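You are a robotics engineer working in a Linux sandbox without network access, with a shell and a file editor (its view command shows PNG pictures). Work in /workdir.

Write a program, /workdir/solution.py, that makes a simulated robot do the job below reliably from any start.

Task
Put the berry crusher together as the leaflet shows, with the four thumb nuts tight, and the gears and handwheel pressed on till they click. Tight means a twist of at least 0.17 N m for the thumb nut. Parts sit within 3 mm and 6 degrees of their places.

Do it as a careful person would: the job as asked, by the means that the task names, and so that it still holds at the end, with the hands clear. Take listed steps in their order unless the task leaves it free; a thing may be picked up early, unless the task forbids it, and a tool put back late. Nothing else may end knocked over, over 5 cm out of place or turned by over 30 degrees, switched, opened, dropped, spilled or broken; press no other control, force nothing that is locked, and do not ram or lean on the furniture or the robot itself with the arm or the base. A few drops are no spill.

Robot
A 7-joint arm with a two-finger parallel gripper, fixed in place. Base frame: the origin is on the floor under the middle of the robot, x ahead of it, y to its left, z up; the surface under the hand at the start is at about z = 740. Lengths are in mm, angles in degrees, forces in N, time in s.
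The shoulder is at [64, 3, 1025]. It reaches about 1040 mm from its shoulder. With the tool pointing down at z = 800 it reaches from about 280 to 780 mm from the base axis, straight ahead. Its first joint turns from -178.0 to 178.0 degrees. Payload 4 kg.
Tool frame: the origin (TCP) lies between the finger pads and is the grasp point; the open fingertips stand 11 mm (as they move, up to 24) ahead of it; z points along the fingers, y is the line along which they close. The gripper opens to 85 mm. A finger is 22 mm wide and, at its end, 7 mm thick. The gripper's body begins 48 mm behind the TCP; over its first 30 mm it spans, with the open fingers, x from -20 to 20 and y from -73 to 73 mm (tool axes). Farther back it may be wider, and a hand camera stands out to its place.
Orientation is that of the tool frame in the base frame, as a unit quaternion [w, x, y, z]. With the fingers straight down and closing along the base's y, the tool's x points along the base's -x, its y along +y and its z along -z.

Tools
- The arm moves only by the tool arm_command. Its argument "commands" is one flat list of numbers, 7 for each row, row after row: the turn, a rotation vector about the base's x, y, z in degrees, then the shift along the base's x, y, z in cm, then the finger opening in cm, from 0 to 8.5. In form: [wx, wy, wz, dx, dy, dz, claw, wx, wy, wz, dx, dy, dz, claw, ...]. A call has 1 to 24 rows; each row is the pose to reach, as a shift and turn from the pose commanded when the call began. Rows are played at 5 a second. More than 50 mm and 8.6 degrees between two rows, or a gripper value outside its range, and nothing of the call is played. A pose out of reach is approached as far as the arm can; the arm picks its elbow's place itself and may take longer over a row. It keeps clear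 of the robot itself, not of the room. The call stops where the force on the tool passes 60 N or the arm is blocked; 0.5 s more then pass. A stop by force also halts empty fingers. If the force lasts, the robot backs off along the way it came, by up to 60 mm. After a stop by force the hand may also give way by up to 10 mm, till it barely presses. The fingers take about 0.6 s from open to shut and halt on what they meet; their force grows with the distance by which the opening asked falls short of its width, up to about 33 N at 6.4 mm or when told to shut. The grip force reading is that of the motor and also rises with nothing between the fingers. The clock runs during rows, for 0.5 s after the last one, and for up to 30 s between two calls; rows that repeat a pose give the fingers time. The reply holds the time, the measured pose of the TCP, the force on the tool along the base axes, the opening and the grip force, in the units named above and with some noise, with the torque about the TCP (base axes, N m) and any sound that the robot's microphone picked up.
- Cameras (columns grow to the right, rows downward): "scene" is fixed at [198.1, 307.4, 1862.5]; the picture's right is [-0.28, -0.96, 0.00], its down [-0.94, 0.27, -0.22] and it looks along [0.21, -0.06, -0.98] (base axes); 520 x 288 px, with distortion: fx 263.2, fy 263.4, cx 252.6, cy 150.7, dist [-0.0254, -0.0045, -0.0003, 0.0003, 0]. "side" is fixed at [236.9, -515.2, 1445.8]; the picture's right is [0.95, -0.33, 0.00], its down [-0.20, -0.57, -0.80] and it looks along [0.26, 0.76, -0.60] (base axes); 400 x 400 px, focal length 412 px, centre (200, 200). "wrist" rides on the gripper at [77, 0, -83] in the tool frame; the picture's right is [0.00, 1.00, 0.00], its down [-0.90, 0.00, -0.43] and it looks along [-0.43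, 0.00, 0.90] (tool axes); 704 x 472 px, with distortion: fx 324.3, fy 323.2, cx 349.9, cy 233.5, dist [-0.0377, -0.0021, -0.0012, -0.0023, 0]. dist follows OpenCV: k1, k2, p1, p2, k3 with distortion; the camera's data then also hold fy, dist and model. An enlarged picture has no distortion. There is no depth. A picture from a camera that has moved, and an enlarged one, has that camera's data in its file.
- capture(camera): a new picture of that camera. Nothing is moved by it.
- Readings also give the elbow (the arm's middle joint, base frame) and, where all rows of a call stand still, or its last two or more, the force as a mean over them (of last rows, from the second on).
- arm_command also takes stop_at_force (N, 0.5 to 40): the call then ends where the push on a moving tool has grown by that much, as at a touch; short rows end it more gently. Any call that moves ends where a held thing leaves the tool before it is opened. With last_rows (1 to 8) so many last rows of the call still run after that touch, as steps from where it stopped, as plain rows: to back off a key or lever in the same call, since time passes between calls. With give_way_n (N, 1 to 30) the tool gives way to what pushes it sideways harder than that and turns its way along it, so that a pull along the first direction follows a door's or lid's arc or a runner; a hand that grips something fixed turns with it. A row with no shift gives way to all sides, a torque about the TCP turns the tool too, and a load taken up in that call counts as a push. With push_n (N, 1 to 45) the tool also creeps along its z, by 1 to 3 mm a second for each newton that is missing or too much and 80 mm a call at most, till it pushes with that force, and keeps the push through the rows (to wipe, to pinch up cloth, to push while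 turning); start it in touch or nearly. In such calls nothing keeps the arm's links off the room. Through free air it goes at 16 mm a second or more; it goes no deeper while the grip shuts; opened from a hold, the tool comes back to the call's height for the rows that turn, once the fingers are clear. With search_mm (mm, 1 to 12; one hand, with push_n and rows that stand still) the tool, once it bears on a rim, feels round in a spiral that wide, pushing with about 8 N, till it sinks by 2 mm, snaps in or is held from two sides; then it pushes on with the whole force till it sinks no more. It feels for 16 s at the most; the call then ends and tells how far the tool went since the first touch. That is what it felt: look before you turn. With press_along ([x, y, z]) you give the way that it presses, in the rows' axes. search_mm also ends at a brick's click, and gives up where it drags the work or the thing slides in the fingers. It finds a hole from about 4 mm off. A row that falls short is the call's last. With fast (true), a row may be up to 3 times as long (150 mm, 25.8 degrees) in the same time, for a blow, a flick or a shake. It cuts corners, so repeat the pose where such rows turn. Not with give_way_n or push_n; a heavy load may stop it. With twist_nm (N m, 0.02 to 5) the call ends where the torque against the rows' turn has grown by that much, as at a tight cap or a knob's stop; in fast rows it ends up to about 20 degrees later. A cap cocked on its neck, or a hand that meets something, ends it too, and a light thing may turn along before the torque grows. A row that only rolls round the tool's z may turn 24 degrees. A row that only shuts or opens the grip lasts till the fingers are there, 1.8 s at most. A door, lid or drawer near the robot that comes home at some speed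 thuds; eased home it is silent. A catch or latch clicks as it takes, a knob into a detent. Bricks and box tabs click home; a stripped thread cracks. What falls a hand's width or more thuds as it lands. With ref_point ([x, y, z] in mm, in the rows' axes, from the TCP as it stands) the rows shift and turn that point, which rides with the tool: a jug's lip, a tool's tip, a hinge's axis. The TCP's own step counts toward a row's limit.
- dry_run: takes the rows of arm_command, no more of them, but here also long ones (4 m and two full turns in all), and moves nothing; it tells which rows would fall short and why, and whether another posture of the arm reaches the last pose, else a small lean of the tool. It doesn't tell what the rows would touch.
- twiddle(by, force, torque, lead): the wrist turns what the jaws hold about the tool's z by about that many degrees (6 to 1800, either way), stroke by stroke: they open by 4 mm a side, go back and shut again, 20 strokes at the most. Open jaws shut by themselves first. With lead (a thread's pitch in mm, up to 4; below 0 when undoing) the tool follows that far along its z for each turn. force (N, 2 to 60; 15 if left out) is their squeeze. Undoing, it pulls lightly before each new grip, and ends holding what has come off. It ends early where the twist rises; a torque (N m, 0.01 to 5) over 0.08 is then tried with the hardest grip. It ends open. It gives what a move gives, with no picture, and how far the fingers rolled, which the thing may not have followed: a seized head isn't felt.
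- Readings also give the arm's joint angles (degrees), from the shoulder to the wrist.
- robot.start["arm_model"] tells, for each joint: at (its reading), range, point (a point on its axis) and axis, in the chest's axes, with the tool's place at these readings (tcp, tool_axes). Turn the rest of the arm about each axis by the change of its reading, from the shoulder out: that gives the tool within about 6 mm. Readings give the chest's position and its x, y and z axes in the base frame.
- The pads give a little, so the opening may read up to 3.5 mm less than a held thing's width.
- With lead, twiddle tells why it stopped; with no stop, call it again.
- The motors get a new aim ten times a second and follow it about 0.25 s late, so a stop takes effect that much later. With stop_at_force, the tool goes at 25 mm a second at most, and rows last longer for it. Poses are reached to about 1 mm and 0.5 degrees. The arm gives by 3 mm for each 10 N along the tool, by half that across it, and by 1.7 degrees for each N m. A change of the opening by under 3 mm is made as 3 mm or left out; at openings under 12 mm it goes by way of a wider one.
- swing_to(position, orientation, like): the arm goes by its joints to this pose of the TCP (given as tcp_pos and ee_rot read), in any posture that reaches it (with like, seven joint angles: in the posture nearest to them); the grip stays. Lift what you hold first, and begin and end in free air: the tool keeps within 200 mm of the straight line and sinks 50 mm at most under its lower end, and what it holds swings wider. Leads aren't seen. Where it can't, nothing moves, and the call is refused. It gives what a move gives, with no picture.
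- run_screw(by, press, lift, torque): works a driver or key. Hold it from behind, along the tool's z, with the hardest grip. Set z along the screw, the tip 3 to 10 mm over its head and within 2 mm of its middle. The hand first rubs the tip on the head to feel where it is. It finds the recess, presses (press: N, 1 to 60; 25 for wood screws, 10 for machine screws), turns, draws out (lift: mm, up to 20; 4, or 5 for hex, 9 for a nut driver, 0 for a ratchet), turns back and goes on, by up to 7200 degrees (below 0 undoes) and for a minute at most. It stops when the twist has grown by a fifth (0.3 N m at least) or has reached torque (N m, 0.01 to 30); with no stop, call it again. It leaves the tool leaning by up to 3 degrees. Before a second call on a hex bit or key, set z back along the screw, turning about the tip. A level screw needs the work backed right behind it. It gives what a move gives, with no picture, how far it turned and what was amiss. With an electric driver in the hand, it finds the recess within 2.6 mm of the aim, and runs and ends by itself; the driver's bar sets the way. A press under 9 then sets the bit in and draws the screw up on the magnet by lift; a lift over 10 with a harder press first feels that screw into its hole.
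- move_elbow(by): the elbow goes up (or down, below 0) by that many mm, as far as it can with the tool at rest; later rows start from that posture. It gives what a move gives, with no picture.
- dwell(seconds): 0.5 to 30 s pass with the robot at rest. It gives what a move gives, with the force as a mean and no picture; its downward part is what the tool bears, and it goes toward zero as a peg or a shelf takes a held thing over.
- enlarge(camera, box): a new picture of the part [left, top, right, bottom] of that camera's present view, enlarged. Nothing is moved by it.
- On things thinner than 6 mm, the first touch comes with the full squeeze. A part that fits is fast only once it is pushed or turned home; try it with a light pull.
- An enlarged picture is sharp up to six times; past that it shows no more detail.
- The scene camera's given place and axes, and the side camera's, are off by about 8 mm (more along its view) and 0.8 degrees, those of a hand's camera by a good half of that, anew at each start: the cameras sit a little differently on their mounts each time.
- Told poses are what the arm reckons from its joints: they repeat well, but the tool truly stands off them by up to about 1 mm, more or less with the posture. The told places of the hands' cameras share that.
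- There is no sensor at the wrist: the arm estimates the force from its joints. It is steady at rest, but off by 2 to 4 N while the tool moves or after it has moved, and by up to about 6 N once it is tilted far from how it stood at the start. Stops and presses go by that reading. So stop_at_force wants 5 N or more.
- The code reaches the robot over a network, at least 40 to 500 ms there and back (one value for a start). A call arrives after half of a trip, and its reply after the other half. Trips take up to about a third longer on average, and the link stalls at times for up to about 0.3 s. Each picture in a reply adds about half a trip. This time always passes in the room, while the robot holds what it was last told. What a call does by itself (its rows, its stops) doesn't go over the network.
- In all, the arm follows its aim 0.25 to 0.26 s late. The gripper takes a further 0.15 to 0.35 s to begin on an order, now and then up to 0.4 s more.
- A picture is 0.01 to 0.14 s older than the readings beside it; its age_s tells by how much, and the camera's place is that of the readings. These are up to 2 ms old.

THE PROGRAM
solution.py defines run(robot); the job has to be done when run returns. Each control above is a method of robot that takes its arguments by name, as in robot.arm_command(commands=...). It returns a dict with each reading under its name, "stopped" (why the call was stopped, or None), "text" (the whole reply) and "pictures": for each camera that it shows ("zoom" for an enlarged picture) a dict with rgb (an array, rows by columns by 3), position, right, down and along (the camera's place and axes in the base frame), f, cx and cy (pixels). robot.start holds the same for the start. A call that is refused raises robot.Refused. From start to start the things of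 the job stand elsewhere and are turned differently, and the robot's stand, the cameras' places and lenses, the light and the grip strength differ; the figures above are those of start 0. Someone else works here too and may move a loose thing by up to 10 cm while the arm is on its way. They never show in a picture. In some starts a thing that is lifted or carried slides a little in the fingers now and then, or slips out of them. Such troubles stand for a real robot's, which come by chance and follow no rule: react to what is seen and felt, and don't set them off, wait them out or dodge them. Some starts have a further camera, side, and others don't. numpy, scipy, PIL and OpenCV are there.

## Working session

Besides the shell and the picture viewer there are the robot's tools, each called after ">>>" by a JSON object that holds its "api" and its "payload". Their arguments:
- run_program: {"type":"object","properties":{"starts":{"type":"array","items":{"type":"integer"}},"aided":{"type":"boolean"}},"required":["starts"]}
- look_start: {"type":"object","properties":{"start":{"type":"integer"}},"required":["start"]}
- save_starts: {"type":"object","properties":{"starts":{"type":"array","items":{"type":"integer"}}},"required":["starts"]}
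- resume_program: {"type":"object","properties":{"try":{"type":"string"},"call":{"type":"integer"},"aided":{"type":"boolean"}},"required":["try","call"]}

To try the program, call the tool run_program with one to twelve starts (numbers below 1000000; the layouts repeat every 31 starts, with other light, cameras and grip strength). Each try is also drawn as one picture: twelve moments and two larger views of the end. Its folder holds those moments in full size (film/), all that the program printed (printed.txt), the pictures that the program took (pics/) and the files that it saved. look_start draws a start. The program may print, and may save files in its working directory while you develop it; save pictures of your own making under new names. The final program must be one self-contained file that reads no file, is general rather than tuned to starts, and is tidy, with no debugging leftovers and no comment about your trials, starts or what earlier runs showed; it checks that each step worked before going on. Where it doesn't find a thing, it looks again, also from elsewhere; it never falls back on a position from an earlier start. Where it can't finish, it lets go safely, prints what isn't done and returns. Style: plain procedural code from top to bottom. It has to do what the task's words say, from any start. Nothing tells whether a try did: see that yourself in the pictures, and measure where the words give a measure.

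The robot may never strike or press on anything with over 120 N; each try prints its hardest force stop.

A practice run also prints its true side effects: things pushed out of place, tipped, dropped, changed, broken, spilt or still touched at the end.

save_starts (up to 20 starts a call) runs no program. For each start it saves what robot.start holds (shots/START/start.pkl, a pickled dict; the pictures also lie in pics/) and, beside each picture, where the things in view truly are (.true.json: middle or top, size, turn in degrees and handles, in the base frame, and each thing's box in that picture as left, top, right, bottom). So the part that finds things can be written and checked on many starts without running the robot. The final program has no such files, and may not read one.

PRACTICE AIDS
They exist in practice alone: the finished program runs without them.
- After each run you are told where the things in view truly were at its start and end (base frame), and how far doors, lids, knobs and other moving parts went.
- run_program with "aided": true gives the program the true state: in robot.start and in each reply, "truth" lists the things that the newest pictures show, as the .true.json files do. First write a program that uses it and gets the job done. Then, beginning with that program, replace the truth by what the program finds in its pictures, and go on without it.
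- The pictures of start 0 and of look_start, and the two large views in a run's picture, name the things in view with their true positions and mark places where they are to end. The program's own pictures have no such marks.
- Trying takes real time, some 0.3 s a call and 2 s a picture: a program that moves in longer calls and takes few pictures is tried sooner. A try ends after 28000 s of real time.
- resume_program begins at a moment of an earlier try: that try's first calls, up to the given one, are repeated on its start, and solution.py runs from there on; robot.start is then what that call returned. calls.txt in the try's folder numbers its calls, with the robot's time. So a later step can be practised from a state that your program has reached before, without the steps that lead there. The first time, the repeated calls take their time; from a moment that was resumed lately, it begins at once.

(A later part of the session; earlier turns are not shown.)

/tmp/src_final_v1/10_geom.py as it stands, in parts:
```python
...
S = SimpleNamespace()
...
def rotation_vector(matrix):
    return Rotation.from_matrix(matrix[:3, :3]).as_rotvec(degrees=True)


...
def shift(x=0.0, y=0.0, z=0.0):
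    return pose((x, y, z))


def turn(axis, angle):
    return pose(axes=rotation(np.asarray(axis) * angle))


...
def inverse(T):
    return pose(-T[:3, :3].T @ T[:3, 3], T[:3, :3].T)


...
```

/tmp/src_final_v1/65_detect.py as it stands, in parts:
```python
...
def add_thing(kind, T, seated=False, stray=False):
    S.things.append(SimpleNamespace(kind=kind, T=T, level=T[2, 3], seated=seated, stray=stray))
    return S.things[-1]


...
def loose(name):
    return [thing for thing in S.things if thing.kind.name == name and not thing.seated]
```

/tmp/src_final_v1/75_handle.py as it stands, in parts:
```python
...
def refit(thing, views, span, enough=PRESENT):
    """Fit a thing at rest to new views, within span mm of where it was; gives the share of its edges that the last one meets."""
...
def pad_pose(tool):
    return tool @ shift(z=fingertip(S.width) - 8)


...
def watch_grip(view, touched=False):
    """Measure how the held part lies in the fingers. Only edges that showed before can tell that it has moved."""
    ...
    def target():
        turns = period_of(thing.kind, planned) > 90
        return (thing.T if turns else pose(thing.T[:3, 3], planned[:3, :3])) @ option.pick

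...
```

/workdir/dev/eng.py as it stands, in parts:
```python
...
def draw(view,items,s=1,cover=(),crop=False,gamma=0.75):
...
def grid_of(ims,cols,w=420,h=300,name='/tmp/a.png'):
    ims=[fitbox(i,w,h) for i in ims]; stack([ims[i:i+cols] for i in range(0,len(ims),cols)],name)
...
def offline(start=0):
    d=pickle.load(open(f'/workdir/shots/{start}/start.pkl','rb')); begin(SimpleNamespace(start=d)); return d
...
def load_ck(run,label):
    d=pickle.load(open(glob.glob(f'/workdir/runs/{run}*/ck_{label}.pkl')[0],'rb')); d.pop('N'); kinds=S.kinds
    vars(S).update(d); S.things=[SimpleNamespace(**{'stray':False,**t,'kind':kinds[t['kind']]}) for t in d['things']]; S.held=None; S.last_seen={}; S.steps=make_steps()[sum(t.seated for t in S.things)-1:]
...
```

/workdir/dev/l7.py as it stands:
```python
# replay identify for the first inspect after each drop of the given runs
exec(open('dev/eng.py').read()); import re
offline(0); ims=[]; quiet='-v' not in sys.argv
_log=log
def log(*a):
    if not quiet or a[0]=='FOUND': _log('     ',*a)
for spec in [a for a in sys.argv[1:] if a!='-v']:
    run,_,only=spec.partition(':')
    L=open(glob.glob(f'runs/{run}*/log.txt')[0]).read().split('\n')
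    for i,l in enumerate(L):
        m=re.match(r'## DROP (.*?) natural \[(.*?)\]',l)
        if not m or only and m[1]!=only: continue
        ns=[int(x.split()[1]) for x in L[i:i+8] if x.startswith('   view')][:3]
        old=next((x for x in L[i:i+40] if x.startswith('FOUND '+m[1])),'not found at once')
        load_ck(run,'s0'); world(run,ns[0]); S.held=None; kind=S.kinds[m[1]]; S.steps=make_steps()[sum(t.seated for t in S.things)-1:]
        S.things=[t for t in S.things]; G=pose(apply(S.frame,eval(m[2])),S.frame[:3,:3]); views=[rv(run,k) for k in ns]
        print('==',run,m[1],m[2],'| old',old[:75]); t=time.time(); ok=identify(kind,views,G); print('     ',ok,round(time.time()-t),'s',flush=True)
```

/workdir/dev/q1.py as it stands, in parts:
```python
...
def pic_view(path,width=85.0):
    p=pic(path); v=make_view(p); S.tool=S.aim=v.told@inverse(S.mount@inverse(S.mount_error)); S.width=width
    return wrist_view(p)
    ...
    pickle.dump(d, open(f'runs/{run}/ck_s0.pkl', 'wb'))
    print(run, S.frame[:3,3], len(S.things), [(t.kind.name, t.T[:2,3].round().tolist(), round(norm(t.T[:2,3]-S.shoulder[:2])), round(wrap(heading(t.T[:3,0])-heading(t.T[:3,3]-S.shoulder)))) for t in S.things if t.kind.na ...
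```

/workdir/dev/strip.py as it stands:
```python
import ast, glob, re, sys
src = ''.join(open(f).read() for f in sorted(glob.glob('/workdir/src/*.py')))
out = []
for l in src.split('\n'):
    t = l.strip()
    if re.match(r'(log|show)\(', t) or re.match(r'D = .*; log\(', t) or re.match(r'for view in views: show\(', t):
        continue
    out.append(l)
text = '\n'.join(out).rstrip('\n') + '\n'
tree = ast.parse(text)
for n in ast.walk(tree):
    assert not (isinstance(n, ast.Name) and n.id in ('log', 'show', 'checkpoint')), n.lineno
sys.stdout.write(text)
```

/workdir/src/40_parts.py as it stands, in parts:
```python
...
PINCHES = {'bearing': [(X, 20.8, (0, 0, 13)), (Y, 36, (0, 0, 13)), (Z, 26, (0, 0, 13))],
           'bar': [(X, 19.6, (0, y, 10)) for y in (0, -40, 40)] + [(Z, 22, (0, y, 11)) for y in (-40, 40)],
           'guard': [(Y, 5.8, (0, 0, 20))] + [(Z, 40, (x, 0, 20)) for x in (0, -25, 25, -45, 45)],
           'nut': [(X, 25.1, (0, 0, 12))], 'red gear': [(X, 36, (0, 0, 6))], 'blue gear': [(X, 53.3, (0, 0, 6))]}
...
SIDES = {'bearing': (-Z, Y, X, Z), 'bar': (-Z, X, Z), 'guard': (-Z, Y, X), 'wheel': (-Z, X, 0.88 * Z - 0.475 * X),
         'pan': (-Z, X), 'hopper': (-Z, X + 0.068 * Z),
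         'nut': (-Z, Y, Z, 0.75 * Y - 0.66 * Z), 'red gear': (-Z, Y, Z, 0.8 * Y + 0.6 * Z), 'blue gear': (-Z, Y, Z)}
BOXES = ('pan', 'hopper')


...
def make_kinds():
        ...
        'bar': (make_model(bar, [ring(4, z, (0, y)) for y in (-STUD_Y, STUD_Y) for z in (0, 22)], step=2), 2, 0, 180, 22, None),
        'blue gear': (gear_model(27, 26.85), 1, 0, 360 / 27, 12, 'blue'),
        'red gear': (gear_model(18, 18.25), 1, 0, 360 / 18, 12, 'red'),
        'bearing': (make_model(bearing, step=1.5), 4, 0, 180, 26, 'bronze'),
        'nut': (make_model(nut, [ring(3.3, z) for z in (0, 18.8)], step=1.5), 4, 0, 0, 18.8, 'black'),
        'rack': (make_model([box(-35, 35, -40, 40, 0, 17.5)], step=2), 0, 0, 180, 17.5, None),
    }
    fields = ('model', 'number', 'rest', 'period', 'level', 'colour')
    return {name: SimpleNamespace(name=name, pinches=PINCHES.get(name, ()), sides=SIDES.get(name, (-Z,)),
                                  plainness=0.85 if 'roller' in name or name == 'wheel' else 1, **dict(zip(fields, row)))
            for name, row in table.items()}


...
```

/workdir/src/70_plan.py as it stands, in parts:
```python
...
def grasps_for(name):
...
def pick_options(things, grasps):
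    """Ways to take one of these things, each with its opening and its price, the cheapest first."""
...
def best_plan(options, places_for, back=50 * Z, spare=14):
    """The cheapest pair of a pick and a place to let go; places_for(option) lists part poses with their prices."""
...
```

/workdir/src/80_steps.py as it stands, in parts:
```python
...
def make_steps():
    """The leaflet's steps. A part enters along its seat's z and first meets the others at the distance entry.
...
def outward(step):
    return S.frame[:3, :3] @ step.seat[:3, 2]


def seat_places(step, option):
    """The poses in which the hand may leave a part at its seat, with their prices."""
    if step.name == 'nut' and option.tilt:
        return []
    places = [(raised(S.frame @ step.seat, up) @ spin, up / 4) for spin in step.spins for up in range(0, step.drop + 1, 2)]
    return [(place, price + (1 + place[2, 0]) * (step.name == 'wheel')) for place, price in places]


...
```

```bash
cd /workdir; cat > /tmp/x.py <<'EOF'
exec(open('dev/q1.py').read().split("if __name__")[0])
run='027_start22'; offline(22); load_ck(run,'s0'); S.shunned=[]
hop=loose('hopper')[0]; steps=make_steps(); S.things=[S.things[0],hop]+loose('leaflet'); ims=[]
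for st in steps[:-1]: add_thing(S.kinds[st.name],S.frame@st.seat,seated=True)
step=steps[-1]
o,place=best_plan(pick_options([hop], grasps_for('hopper')), lambda option: seat_places(step, option), outward(step) * (step.entry + 32), 5)
print(o.tilt,o.cost,rotation_vector(inverse(o.G)@o.pick))
views=[]
for n,span in ((709,8),(711,2),(714,2)):
    views.append(pic_view(f'runs/{run}/pics/{n}_wrist.json',23)); print(refit(hop,views,span)); 
ims.append(draw(views[-1],[(hop.kind.model,hop.T)],1))
print(inverse(hop.T)@S.tool, o.pick)
v=pic_view(f'runs/{run}/pics/716_wrist.json',2); option=o; thing=hop; target=lambda: hop.T@o.pick
drift = inverse(pad_pose(S.tool)) @ pad_pose(target())
squared = shift(drift[0, 3], 0, drift[2, 3]) @ turn(Y, rotation_vector(drift)[1])
thing.grip = pad_pose(np.eye(4)) @ squared @ inverse(pad_pose(target() @ inverse(option.pick) @ option.G)) @ thing.T
hop.anchors,hop.shown,hop.width,S.held,S.opening=[hop.grip],[],3,hop,0
def log(*a): print(*a)
for n in (716,720,722,727,729):
    v=pic_view(f'runs/{run}/pics/{n}_wrist.json',2)
    try: watch_grip(v,n==729)
    except Trouble as e: print(e)
    ims.append(draw(v,[(hop.kind.model,hop.T)],1))
grid_of(ims,3,600,400)
EOF
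python3 /tmp/x.py
```

```text
-35 1.4 [0. 0. 0.]
0.10597722058614976
0.09666190582720817
0.08987202487326712
[[  0.9   -0.13   0.42 -66.61]
 [ -0.12  -0.99  -0.06 -79.19]
 [  0.42   0.    -0.91  95.14]
 [  0.     0.     0.     1.  ]] [[  0.82  -0.     0.57  -8.93]
 [ -0.    -1.    -0.   -65.  ]
 [  0.57   0.    -0.82  94.76]
 [  0.     0.     0.     1.  ]]
  grip [ 0.1  0.2 -0.1] [ 0.  -0.   0.3] 0.25601616141650224
the hopper is not in the fingers as it should be
  grip [-0.   0.3  0.1] [-0.6 -0.   0.1] 0.2660694791627484
the hopper is not in the fingers as it should be
  grip [0.  0.3 0.1] [-0.6  0.   0. ] 0.2690935341457213
the hopper is not in the fingers as it should be
  grip [0.  0.3 0.1] [-0.6  0.   0. ] 0.2957108110082482
the hopper is not in the fingers as it should be
  grip [-0.1  0.4 -0.1] [-0.2 -0.3  0.1] 0.31284495176738253
```

View /tmp/a.png

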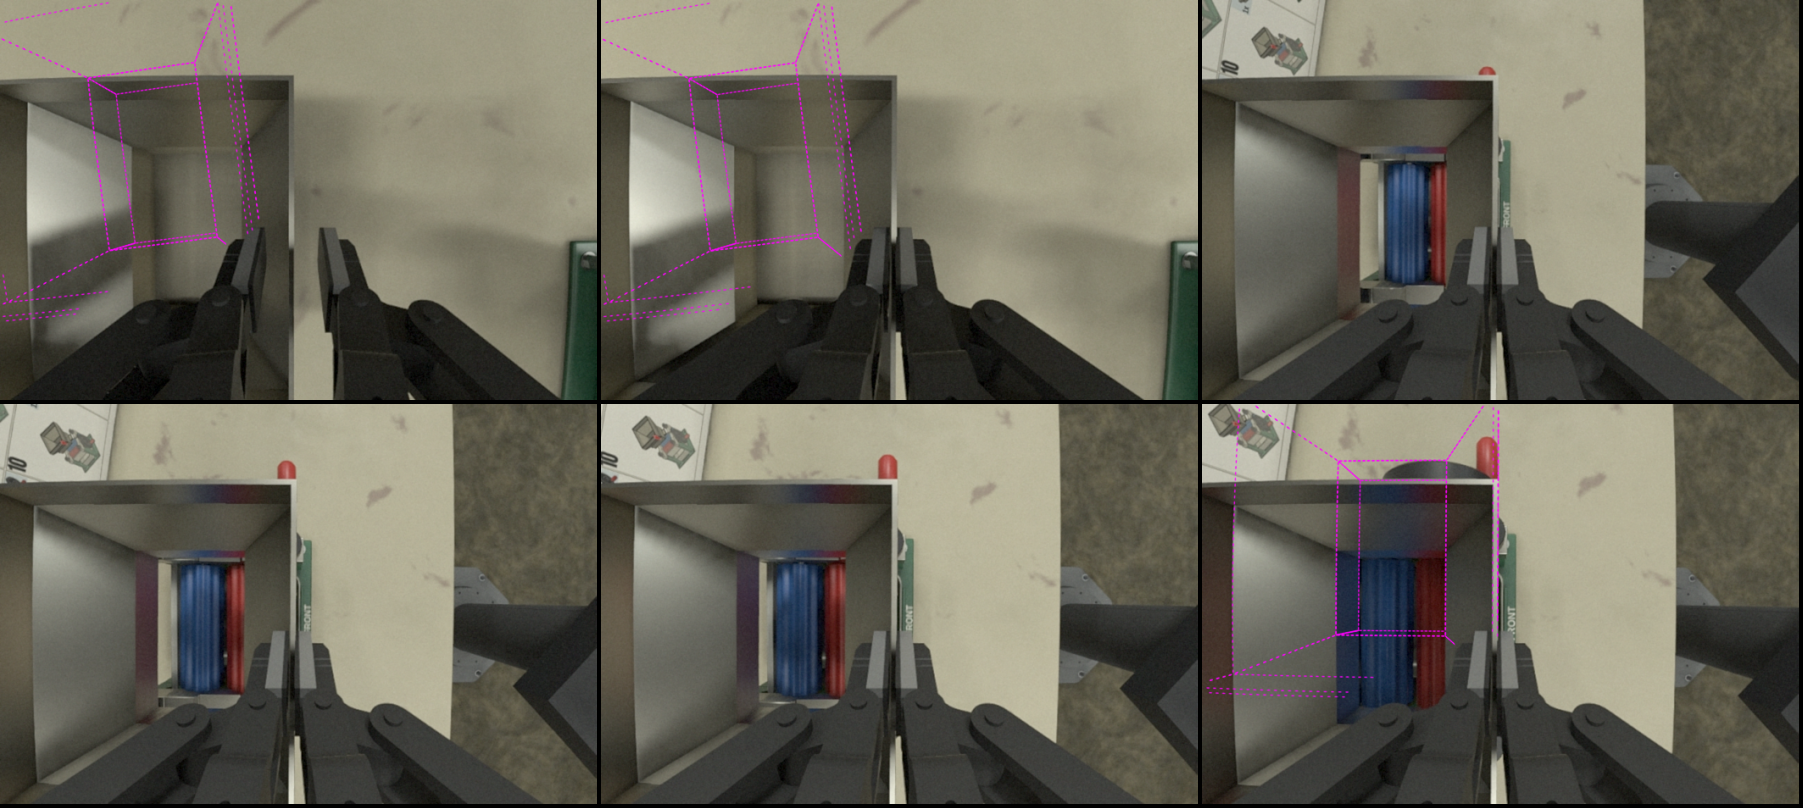

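```bash
cd /workdir; grep -l "## DROP hopper" runs/02[2-6]*/log.txt | tr '\n' ' '; cp -r runs/027_start22/ck_s0.pkl /tmp/; sed -i "s/if t.kind.name in ('wheel','red gear','blue gear')/if t.kind.name in ('hopper','pan')/" dev/q1.py; (for s in 16 17 18 19 20 21 22 23 24 25; do python3 dev/q1.py 027_start$s; done > /tmp/o1 2>&1 & timeout 560 python3 dev/l7.py $(grep -l "## DROP hopper" runs/026*/log.txt | cut -d/ -f2 | sed 's/$/:hopper/') > /tmp/o2 2>&1; wait); cat /tmp/o1 /tmp/o2 | cut -c1-170
```

```text
runs/023_start62/log.txt runs/023_start64/log.txt runs/023_start66/log.txt runs/023_start68/log.txt runs/023_start69/log.txt runs/023_start71/log.txt runs/024_start73/log.txt runs/024_start94/log.txt runs/024_start96/log.txt runs/026_start105/log.txt runs/026_start106/log.txt runs/026_start124/log.txt runs/026_start125/log.txt runs/026_start127/log.txt 027_start16 [521.98 283.21 739.65] 22 [('hopper', [326.0, 659.0], 710, -12), ('pan', [443.0, 507.0], 635, 85)]
027_start17 [416.99 388.94 740.11] 22 [('hopper', [207.0, 708.0], 723, 79), ('pan', [307.0, 519.0], 574, 73)]
027_start18 [558.78 318.74 740.14] 22 [('hopper', [262.0, 661.0], 691, 95), ('pan', [489.0, 521.0], 675, 97)]
027_start19 [487.26 318.84 739.98] 22 [('hopper', [278.0, 635.0], 671, -41), ('pan', [467.0, 562.0], 693, -21)]
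027_start20 [522.44 283.53 740.02] 22 [('hopper', [279.0, 640.0], 677, 13), ('pan', [473.0, 478.0], 631, 38)]
027_start21 [593.84 283.06 740.55] 22 [('hopper', [324.0, 634.0], 687, 76), ('pan', [599.0, 551.0], 771, 1)]
027_start22 [522.8  423.47 739.67] 22 [('hopper', [344.0, 805.0], 853, -18), ('pan', [460.0, 658.0], 771, 34)]
027_start23 [488.85 316.89 740.23] 22 [('hopper', [248.0, 681.0], 706, 62), ('pan', [378.0, 464.0], 563, -19)]
027_start24 [488.48 388.31 739.53] 22 [('hopper', [229.0, 738.0], 757, -20), ('pan', [422.0, 619.0], 717, 72)]
027_start25 [522.6  353.53 740.08] 22 [('hopper', [339.0, 667.0], 723, -14), ('pan', [458.0, 539.0], 670, 74)]
== 026_start105 hopper -252.01, -3.03, 36.02 | old FOUND hopper [-272.42, 44.57, 44.0] [0.0, 0.0, 1.0] 0.73 ev 55.17
      FOUND hopper [-272.94   44.02   44.  ] [0. 0. 1.] 0.7260715932672445 ev 155.13404629250917
      True 60 s
== 026_start105 hopper -139.08, -214.4, 20.05 | old FOUND hopper [-201.21, -207.71, 44.0] [0.0, 0.0, 1.0] 0.75 ev 72.36
      FOUND hopper [-200.45 -208.21   44.  ] [0. 0. 1.] 0.738939529543103 ev 172.47713462496924
      True 62 s
== 026_start106 hopper -244.54, -75.23, 44.1 | old FOUND hopper [-256.03, -20.87, 44.0] [0.0, 0.0, 1.0] 0.7 ev 45.36
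      FOUND hopper [-255.3   -21.32   44.  ] [0. 0. 1.] 0.6719967240299402 ev 113.70750900925395
      True 69 s
== 026_start106 hopper -135.86, -210.39, 19.82 | old FOUND hopper [-177.14, -197.8, 44.0] [0.0, 0.0, 1.0] 0.75 ev 67.31
      FOUND hopper [-177.03 -197.9    44.  ] [0. 0. 1.] 0.6898619131091738 ev 133.34403128796654
      True 61 s
== 026_start124 hopper -260.31, -46.82, 36.89 | old FOUND hopper [-287.24, -9.95, 44.0] [0.0, 0.0, 1.0] 0.75 ev 61.01
      FOUND hopper [-287.49  -10.96   44.  ] [0. 0. 1.] 0.7469176906434581 ev 177.22905420359095
      True 55 s
== 026_start125 hopper -174.73, -9.25, 156.24 | old FOUND hopper [-199.44, -28.99, 44.0] [0.0, 0.0, 1.0] 0.7 ev 51.37
      FOUND hopper [-199.38  -28.91   44.  ] [0. 0. 1.] 0.7195868849458136 ev 156.79863985208547
      True 77 s
== 026_start127 hopper -304.55, 13.65, 19.7 | old FOUND hopper [-353.52, 14.66, 44.0] [0.0, 0.0, 1.0] 0.71 ev 58.55
      FOUND hopper [-353.79   13.42   44.  ] [0. 0. 1.] 0.7480270350628125 ev 182.08643840278907
      True 56 s
```

```bash
cd /workdir; grep -h "## DROP hopper\|FOUND hopper" runs/02[34]*/log.txt | cut -c1-110; grep -c "## DROP hopper" runs/02[34]*/log.txt | grep -v ":0"; grep -n "plainness" src/*.py | cut -c1-170
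```

```text
## DROP hopper natural [0.39, 0.17, 158.18] 22 26
FOUND hopper [-156.97, 120.07, 76.17] [-1.0, -0.0, -0.07] 0.85
## DROP hopper natural [-14.97, -15.08, 195.91] 17 32
FOUND hopper [-5.62, 23.71, 183.83] [0.09, 0.23, -0.97] 0.48
## DROP hopper natural [-156.55, 81.55, 162.1] 20 31
FOUND hopper [-230.22, 23.71, 51.47] [-0.0, -0.91, 0.41] 0.8
## DROP hopper natural [-69.62, 8.11, 185.17] 15 23
FOUND hopper [-240.8, 94.71, 76.27] [-1.0, 0.0, -0.08] 0.82
FOUND hopper [-315.18, 75.97, 73.99] [-1.0, 0.0, -0.08] 0.81
FOUND hopper [-315.3, 76.07, 76.26] [-1.0, 0.0, -0.08] 0.8
FOUND hopper [-315.11, 75.79, 74.04] [-1.0, 0.0, -0.08] 0.79
FOUND hopper [-314.98, 76.07, 74.01] [-1.0, 0.0, -0.08] 0.8
FOUND hopper [-315.14, 75.92, 73.96] [-1.0, 0.0, -0.08] 0.8
FOUND hopper [-315.1, 76.11, 76.2] [-1.0, 0.0, -0.08] 0.8
FOUND hopper [-315.22, 75.96, 74.0] [-1.0, 0.0, -0.08] 0.81
FOUND hopper [-315.09, 75.97, 74.15] [-1.0, 0.0, -0.08] 0.8
FOUND hopper [-315.0, 76.06, 74.14] [-1.0, 0.0, -0.08] 0.81
FOUND hopper [-315.26, 75.91, 76.28] [-1.0, 0.0, -0.08] 0.8
FOUND hopper [-315.08, 75.86, 74.13] [-1.0, 0.0, -0.08] 0.79
## DROP hopper natural [-184.61, 79.58, 90.98] 17 35
FOUND hopper [-270.34, 102.17, 51.55] [0.0, -0.91, 0.42] 0.77
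## DROP hopper natural [-73.59, 59.87, 166.18] 32 42
FOUND hopper [-27.93, 192.38, 76.17] [-1.0, -0.0, -0.07] 0.73
FOUND hopper [-32.57, 190.31, 76.01] [-1.0, 0.0, -0.07] 0.85
FOUND hopper [-37.0, 188.41, 75.99] [-1.0, -0.0, -0.07] 0.85
FOUND hopper [-41.23, 186.01, 76.0] [-1.0, 0.0, -0.07] 0.85
FOUND hopper [-41.25, 186.03, 75.9] [-1.0, -0.0, -0.07] 0.8
FOUND hopper [-41.26, 186.08, 76.03] [-1.0, 0.0, -0.07] 0.78
FOUND hopper [-41.28, 186.1, 75.99] [-1.0, 0.0, -0.07] 0.79
FOUND hopper [-41.21, 186.01, 75.94] [-1.0, 0.0, -0.07] 0.78
FOUND hopper [-41.3, 186.05, 76.06] [-1.0, 0.0, -0.07] 0.79
FOUND hopper [-41.17, 186.09, 75.91] [-1.0, 0.0, -0.07] 0.77
FOUND hopper [-41.39, 186.28, 76.05] [-1.0, 0.0, -0.07] 0.81
FOUND hopper [-41.27, 185.97, 76.04] [-1.0, 0.0, -0.07] 0.8
## DROP hopper natural [-0.39, 0.63, 170.8] 29 30
FOUND hopper [-4.72, 88.61, 129.52] [0.05, -0.01, 1.0] 0.51
FOUND hopper [-313.42, 66.84, 44.0] [0.0, 0.0, 1.0] 0.85
## DROP hopper natural [0.72, -0.46, 170.67] 20 22
FOUND hopper [-15.24, 10.39, 185.17] [0.01, 0.08, 1.0] 0.56
FOUND hopper [-20.33, 11.83, 162.89] [0.08, -0.01, 1.0] 0.82
## DROP hopper natural [-0.26, -0.19, 170.98] 5 6
## DROP hopper natural [-128.14, 82.64, 157.09] 14 24
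FOUND hopper [-181.26, 87.72, 44.0] [0.0, 0.0, 1.0] 0.83
## DROP hopper natural [-14.89, 13.15, 159.06] 12 17
FOUND hopper [-116.25, -15.36, 50.56] [-0.06, -0.16, 0.99] 0.46
## DROP hopper natural [0.14, -0.24, 172.0] 28 29
FOUND hopper [2.48, 0.92, 156.98] [-0.01, 0.01, 1.0] 0.75
## DROP hopper natural [-275.55, 83.17, 32.59] 4 27
FOUND hopper [-280.33, 74.2, 51.63] [-0.01, -0.91, 0.41] 0.81
## DROP hopper natural [-122.13, 38.27, 167.5] 17 29
FOUND hopper [-260.93, 77.6, 51.48] [-0.0, 0.91, 0.41] 0.88
## DROP hopper natural [-19.53, 127.85, 210.72] 16 39
FOUND hopper [-51.72, 144.86, 44.0] [0.0, 0.0, 1.0] 0.68
runs/023_start62/log.txt:2
runs/023_start64/log.txt:2
runs/023_start66/log.txt:2
runs/023_start68/log.txt:1
runs/023_start69/log.txt:2
runs/023_start71/log.txt:2
runs/024_start73/log.txt:1
runs/024_start94/log.txt:1
runs/024_start96/log.txt:2
src/40_parts.py:93:                                  plainness=0.85 if 'roller' in name or name == 'wheel' else 1, **dict(zip(fields, row)))
src/67_lost.py:208:        plain = evidence > proof and met > (0.35 + 0.25 * demand) * kind.plainness
src/67_lost.py:211:            if met > 0.75 * kind.plainness and evidence > 1.3 * proof:
src/67_lost.py:230:    return met < PRESENT * thing.kind.plainness
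src/80_steps.py:183:    if met < PRESENT * thing.kind.plainness or not sits_well(step, thing.T @ inverse(seat) @ T):
```

```bash
cd /workdir; sed -i "s/plainness=0.85 if 'roller' in name or name == 'wheel' else 1/plainness=0.85 if 'roller' in name or name == 'wheel' else 0.92 if name == 'hopper' else 1/" src/40_parts.py; python3 - <<'EOF'
p='/workdir/src/40_parts.py'
s=open(p).read()
s=s.replace("""    return {name: SimpleNamespace(name=name, pinches=PINCHES.get(name, ()), sides=SIDES.get(name, (-Z,)),
                                  plainness=0.85 if 'roller' in name or name == 'wheel' else 0.92 if name == 'hopper' else 1, **dict(zip(fields, row)))""",
"""    return {name: SimpleNamespace(name=name, pinches=PINCHES.get(name, ()), sides=SIDES.get(name, (-Z,)),
                                  plainness=PLAINNESS.get(name, 1), **dict(zip(fields, row)))""")
s=s.replace("BOXES = ('pan', 'hopper')\n","""# How well its edges show, where that is less than usual.
PLAINNESS = {'red roller': 0.85, 'blue roller': 0.85, 'wheel': 0.85, 'hopper': 0.92}
BOXES = ('pan', 'hopper')
""")
open(p,'w').write(s)
EOF
grep -n PLAINNESS src/*.py
(timeout 570 python3 dev/l7.py 023_start62:hopper 023_start64:hopper 023_start66:hopper 023_start68:hopper  > /tmp/o1 2>&1 & timeout 570 python3 dev/l7.py 023_start69:hopper 023_start71:hopper 024_start73:hopper 024_start94:hopper 024_start96:hopper > /tmp/o2 2>&1; wait); cat /tmp/o1 /tmp/o2 | cut -c1-150
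```

```text
src/40_parts.py:16:PLAINNESS = {'red roller': 0.85, 'blue roller': 0.85, 'wheel': 0.85, 'hopper': 0.92}
src/40_parts.py:95:                                  plainness=PLAINNESS.get(name, 1), **dict(zip(fields, row)))
== 023_start62 hopper 0.39, 0.17, 158.18 | old FOUND hopper [-156.97, 120.07, 76.17] [-1.0, -0.0, -0.07] 0.85
      False 81 s
== 023_start62 hopper -14.97, -15.08, 195.91 | old not found at once
      False 112 s
== 023_start64 hopper -156.55, 81.55, 162.1 | old FOUND hopper [-230.22, 23.71, 51.47] [-0.0, -0.91, 0.41] 0.8
      FOUND hopper [-230.19   24.47   51.19] [ 0.   -0.91  0.41] 0.8567735905935104 ev 216.66831451251105
      True 27 s
== 023_start64 hopper -69.62, 8.11, 185.17 | old FOUND hopper [-240.8, 94.71, 76.27] [-1.0, 0.0, -0.08] 0.82
      False 92 s
== 023_start66 hopper -184.61, 79.58, 90.98 | old FOUND hopper [-270.34, 102.17, 51.55] [0.0, -0.91, 0.42] 0.77
      FOUND hopper [-270.01  102.77   51.22] [0.   0.91 0.42] 0.8918398410190831 ev 175.7400250497528
      True 21 s
== 023_start66 hopper -73.59, 59.87, 166.18 | old FOUND hopper [-27.93, 192.38, 76.17] [-1.0, -0.0, -0.07] 0.73
      FOUND hopper [-27.98 192.28  75.1 ] [ 1.    0.   -0.07] 0.8190572391194381 ev 111.40837237406213
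      True 50 s
== 023_start68 hopper -0.39, 0.63, 170.8 | old not found at once
      FOUND hopper [ -1.01   1.21 157.42] [0. 0. 1.] 0.8990327916314709 ev 252.8875834067646
      True 2 s
== 023_start69 hopper 0.72, -0.46, 170.67 | old not found at once
      FOUND hopper [-20.43  11.97 160.57] [ 0.08 -0.01  1.  ] 0.941034134020881 ev 252.99527854122744
      True 32 s
== 023_start69 hopper -0.26, -0.19, 170.98 | old not found at once
      FOUND hopper [ -0.45   0.45 157.56] [-0. -0.  1.] 0.9496865090568275 ev 303.18913180171734
      True 2 s
== 023_start71 hopper -128.14, 82.64, 157.09 | old FOUND hopper [-181.26, 87.72, 44.0] [0.0, 0.0, 1.0] 0.83
      FOUND hopper [-181.01   88.32   44.  ] [0. 0. 1.] 0.8903423948628651 ev 304.3477780482098
      True 27 s
== 023_start71 hopper -14.89, 13.15, 159.06 | old not found at once
      FOUND hopper [-41.84   5.11 168.8 ] [ 0.08 -0.7   0.71] 0.9350406639870738 ev 226.82693626383383
      True 33 s
== 024_start73 hopper 0.14, -0.24, 172.0 | old FOUND hopper [2.48, 0.92, 156.98] [-0.01, 0.01, 1.0] 0.75
      FOUND hopper [  1.92   0.81 157.21] [0. 0. 1.] 0.8654895046683735 ev 300.1898651854494
      True 3 s
== 024_start94 hopper -275.55, 83.17, 32.59 | old FOUND hopper [-280.33, 74.2, 51.63] [-0.01, -0.91, 0.41] 0.81
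      FOUND hopper [-280.46   74.84   51.14] [-0.   -0.91  0.41] 0.8609582353508837 ev 243.44724411585156
      True 19 s
== 024_start96 hopper -122.13, 38.27, 167.5 | old FOUND hopper [-260.93, 77.6, 51.48] [-0.0, 0.91, 0.41] 0.88
      FOUND hopper [-260.71   77.41   51.21] [-0.    0.91  0.41] 0.9188816856229971 ev 185.7729939511805
      True 48 s
== 024_start96 hopper -19.53, 127.85, 210.72 | old FOUND hopper [-51.72, 144.86, 44.0] [0.0, 0.0, 1.0] 0.68
      FOUND hopper [-51.33 144.57  44.  ] [0. 0. 1.] 0.6960043376240679 ev 137.08338124812738
      True 34 s
```

```bash
cd /workdir
(timeout 400 python3 dev/l7.py -v 023_start62:hopper > /tmp/o1 2>&1 & timeout 400 python3 dev/l7.py -v 023_start64:hopper > /tmp/o2 2>&1; wait); cat /tmp/o1 /tmp/o2 | cut -c1-260; grep -A14 "## DROP hopper" runs/023_start62/log.txt | cut -c1-150 | head -40;  grep -A12 "## DROP hopper natural \[-69" runs/023_start64/log.txt | cut -c1-150
```

```text
== 023_start62 hopper 0.39, 0.17, 158.18 | old FOUND hopper [-156.97, 120.07, 76.17] [-1.0, -0.0, -0.07] 0.85
         box hopper [(15, 0.65, [8.0, -3.0, 48.0], [0.0, -1.0, 0.0]), (10, 0.54, [16.0, -4.0, 52.0], [0.0, 1.0, 0.1]), (4, 0.63, [-2.0, -24.0, 8.0], [0.0, -1.0, 0.1])]
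         box hopper [(-4, 0.27, [12.0, -76.0, 133.0], [-0.0, -0.0, -1.0]), (-4, 0.25, [-10.0, -48.0, 193.0], [-0.0, -1.0, 0.0]), (-8, 0.22, [-18.0, -89.0, 107.0], [-0.0, -1.0, -0.0])]
         box hopper [(-1, 0.3, [1.0, 60.0, 103.0], [-0.0, 0.7, 0.7]), (1, 0.4, [4.0, 111.0, 116.0], [-0.0, -0.0, -1.0]), (1, 0.4, [4.0, 111.0, 116.0], [0.0, 0.0, -1.0])]
      False 59 s
== 023_start62 hopper -14.97, -15.08, 195.91 | old not found at once
         box hopper [(32, 0.87, [9.0, 0.0, 41.0], [-0.0, -1.0, 0.1]), (9, 0.71, [1.0, 3.0, 32.0], [0.0, -1.0, -0.0]), (6, 0.47, [0.0, 3.0, 69.0], [-0.0, -0.0, -1.0])]
         box hopper [(0, 0.32, [22.0, 84.0, 109.0], [-0.0, -0.8, 0.6]), (4, 0.52, [45.0, 220.0, 117.0], [0.8, 0.2, 0.5]), (-6, 0.25, [-0.0, 93.0, 91.0], [-0.0, -0.6, -0.8])]
         box hopper [(-2, 0.28, [-30.0, -16.0, 94.0], [-0.0, 1.0, -0.1]), (-4, 0.26, [-90.0, 6.0, 148.0], [0.1, -1.0, 0.1]), (-6, 0.27, [-38.0, -7.0, 97.0], [-0.0, 0.0, -1.0])]
         box hopper [(-5, 0.26, [-13.0, 90.0, 100.0], [0.0, -0.0, 1.0]), (0, 0.35, [4.0, 58.0, 96.0], [0.0, -1.0, -0.3]), (-6, 0.26, [-10.0, 99.0, 119.0], [0.4, -0.0, -0.9])]
      False 87 s
== 023_start64 hopper -156.55, 81.55, 162.1 | old FOUND hopper [-230.22, 23.71, 51.47] [-0.0, -0.91, 0.41] 0.8
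         box hopper [(217, 0.86, [-224.0, 24.0, 52.0], [0.0, -0.9, 0.4]), (63, 0.62, [-224.0, 23.0, 52.0], [-0.0, 0.9, 0.4]), (0, 0.32, [-53.0, 64.0, 162.0], [1.0, -0.0, 0.0])]
      FOUND hopper [-230.19   24.47   51.19] [ 0.   -0.91  0.41] 0.8567735905935104 ev 216.66831451251105
      True 20 s
== 023_start64 hopper -69.62, 8.11, 185.17 | old FOUND hopper [-240.8, 94.71, 76.27] [-1.0, 0.0, -0.08] 0.82
         box hopper [(27, 0.84, [9.0, 1.0, 44.0], [0.0, -1.0, 0.0]), (12, 0.64, [13.0, -2.0, 48.0], [-0.0, -1.0, -0.0]), (7, 0.7, [15.0, -4.0, 33.0], [0.0, 1.0, -0.1])]
         box hopper [(-15, 0.18, [-120.0, 62.0, 154.0], [-0.0, 0.0, 1.0]), (-16, 0.17, [-90.0, 76.0, 161.0], [0.5, -0.3, 0.8]), (-18, 0.15, [-121.0, 60.0, 102.0], [0.0, -1.0, -0.0])]
         box hopper [(-2, 0.29, [-4.0, 79.0, 111.0], [0.0, 0.0, 1.0]), (-11, 0.22, [-5.0, 80.0, 109.0], [-0.0, -0.1, 1.0]), (-8, 0.23, [-2.0, 81.0, 93.0], [0.0, -0.1, -1.0])]
         box hopper [(-5, 0.24, [-115.0, -24.0, 118.0], [0.0, -1.0, 0.0]), (-6, 0.25, [-101.0, 13.0, 112.0], [-1.0, -0.1, 0.0]), (-8, 0.21, [-115.0, -22.0, 88.0], [0.0, -1.0, 0.0])]
      False 80 s
## DROP hopper natural [0.39, 0.17, 158.18] 22 26
TROUBLE injected 16.8 [-71.09, -0.85, 251.06]
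   UNWIND [16.7, 45.0, -69.9, 58.9, 42.0, 99.3, -26.2] 330.56
   view 359 call 1008
   view 360 call 1010
   view 361 call 1012
   locate hopper [10.0, 150.0, 44.0] [(0, 0.38, [-0.0, 0.0, 1.0]), (0, 0.35, [0.0, -0.0, 1.0]), (0, 0.33, [-0.1, -0.0, 1.0]), (0, 0.32, [-0.0, 0.0, 1.
   locate hopper [-136.0, 52.0, 44.0] [(2, 0.45, [0.0, 0.0, 1.0]), (2, 0.44, [0.0, 0.0, 1.0]), (2, 0.44, [0.0, 0.0, 1.0]), (0, 0.33, [0.0, 0.0, 1.0])]
   locate hopper [0.0, 0.0, 202.0] [(4, 0.47, [0.0, 0.0, 1.0]), (1, 0.41, [-0.0, -0.1, 1.0]), (1, 0.41, [-1.0, 0.0, -0.0]), (1, 0.4, [-0.0, -0.0, 1.0]
   view 362 call 1015
   view 363 call 1017
   view 364 call 1019
   view 365 call 1021
   view 366 call 1023
   view 367 call 1025
--
## DROP hopper natural [-14.97, -15.08, 195.91] 17 32
TROUBLE injected 16.8 [-91.56, 67.33, 206.56]
   view 382 call 1066
   view 383 call 1068
   view 384 call 1070
   locate hopper [-3.0, 160.0, 44.0] [(-2, 0.25, [-0.2, -0.2, 0.9]), (-2, 0.24, [-0.2, -0.2, 0.9]), (-3, 0.19, [-0.3, -0.2, 0.9]), (-3, 0.18, [-0.3, -
   locate hopper [-26.0, 149.0, 44.0] [(-5, 0.22, [-1.0, 0.1, -0.1]), (-5, 0.21, [-1.0, 0.1, -0.1]), (-7, 0.19, [-1.0, 0.0, -0.1]), (-7, 0.14, [0.0, 0
   locate hopper [-27.0, 19.0, 221.0] [(6, 0.49, [0.0, 0.2, -1.0]), (4, 0.45, [-0.0, 0.1, -1.0]), (3, 0.44, [0.1, 0.1, -1.0]), (3, 0.46, [-0.1, -0.9, 
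   view 385 call 1073
   view 386 call 1075
   view 387 call 1077
   view 388 call 1079
   view 389 call 1081
   view 390 call 1083
   view 391 call 1085
## DROP hopper natural [-69.62, 8.11, 185.17] 15 23
TROUBLE injected 16.9 [-69.53, -49.45, 282.6]
   view 483 call 1382
   view 484 call 1384
   view 485 call 1386
   locate hopper [-28.0, 155.0, 44.0] [(-4, 0.21, [-0.4, 0.0, -0.9]), (-6, 0.19, [-1.0, 0.0, -0.0]), (-7, 0.14, [-0.0, -0.1, 1.0]), (-7, 0.14, [-0.0, 
   locate hopper [-193.0, -7.0, 44.0] [(-5, 0.2, [0.1, -0.0, 1.0]), (-5, 0.18, [0.1, -0.1, 1.0]), (-5, 0.18, [0.1, -0.1, 1.0]), (-5, 0.19, [-1.0, 0.0,
   locate hopper [-58.0, 9.0, 227.0] [(1, 0.41, [0.0, 0.1, 1.0]), (1, 0.41, [0.0, 0.1, 1.0]), (0, 0.4, [0.0, 0.0, 1.0]), (0, 0.4, [0.2, -0.1, 1.0])]
   view 486 call 1389
   view 487 call 1391
   view 488 call 1393
   view 489 call 1395
   view 490 call 1397
```

```bash
cd /workdir && cat dev/build.sh && wc -l src/*.py && cat dev/t3.py && ls
```

```text
#!/bin/bash
# build.sh main.py : dev build with the debug layer ; build.sh final
cd /workdir
if [ "$1" = final ]; then python3 dev/strip.py > solution.py; else cat src/*.py dev/debug.py "$@" > solution.py; fi
python3 -m py_compile solution.py
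    85 src/10_geom.py
   103 src/20_solids.py
   203 src/30_vision.py
   160 src/40_parts.py
   184 src/50_motion.py
   190 src/60_find.py
   178 src/65_detect.py
   266 src/67_lost.py
   374 src/70_plan.py
   186 src/75_handle.py
   252 src/80_steps.py
    28 src/90_run.py
  2209 total
_fit_part, _survey, _make_steps, _leave = fit_part, survey, make_steps, leave
def fit_part(step): _fit_part(step); checkpoint(f's{sum(t.seated for t in S.things)-1}')
def survey(): _survey(); checkpoint('s0')
def leave(step):
    import resource; log('END', step and step.name, 'rss', resource.getrusage(resource.RUSAGE_SELF).ru_maxrss//1024); _leave(step)
if '_STATE' in globals():
    def begin(robot): restore(robot)
    def calibrate(): pass
    def survey(): pass
    def make_steps(): return _make_steps()[sum(t.seated for t in S.things)-1:]
__pycache__
dev
pics
runs
shots
solution.py
src
start0
```

```bash
cd /workdir && dev/build.sh dev/t3.py && wc -l solution.py
```

```text
2269 solution.py
```

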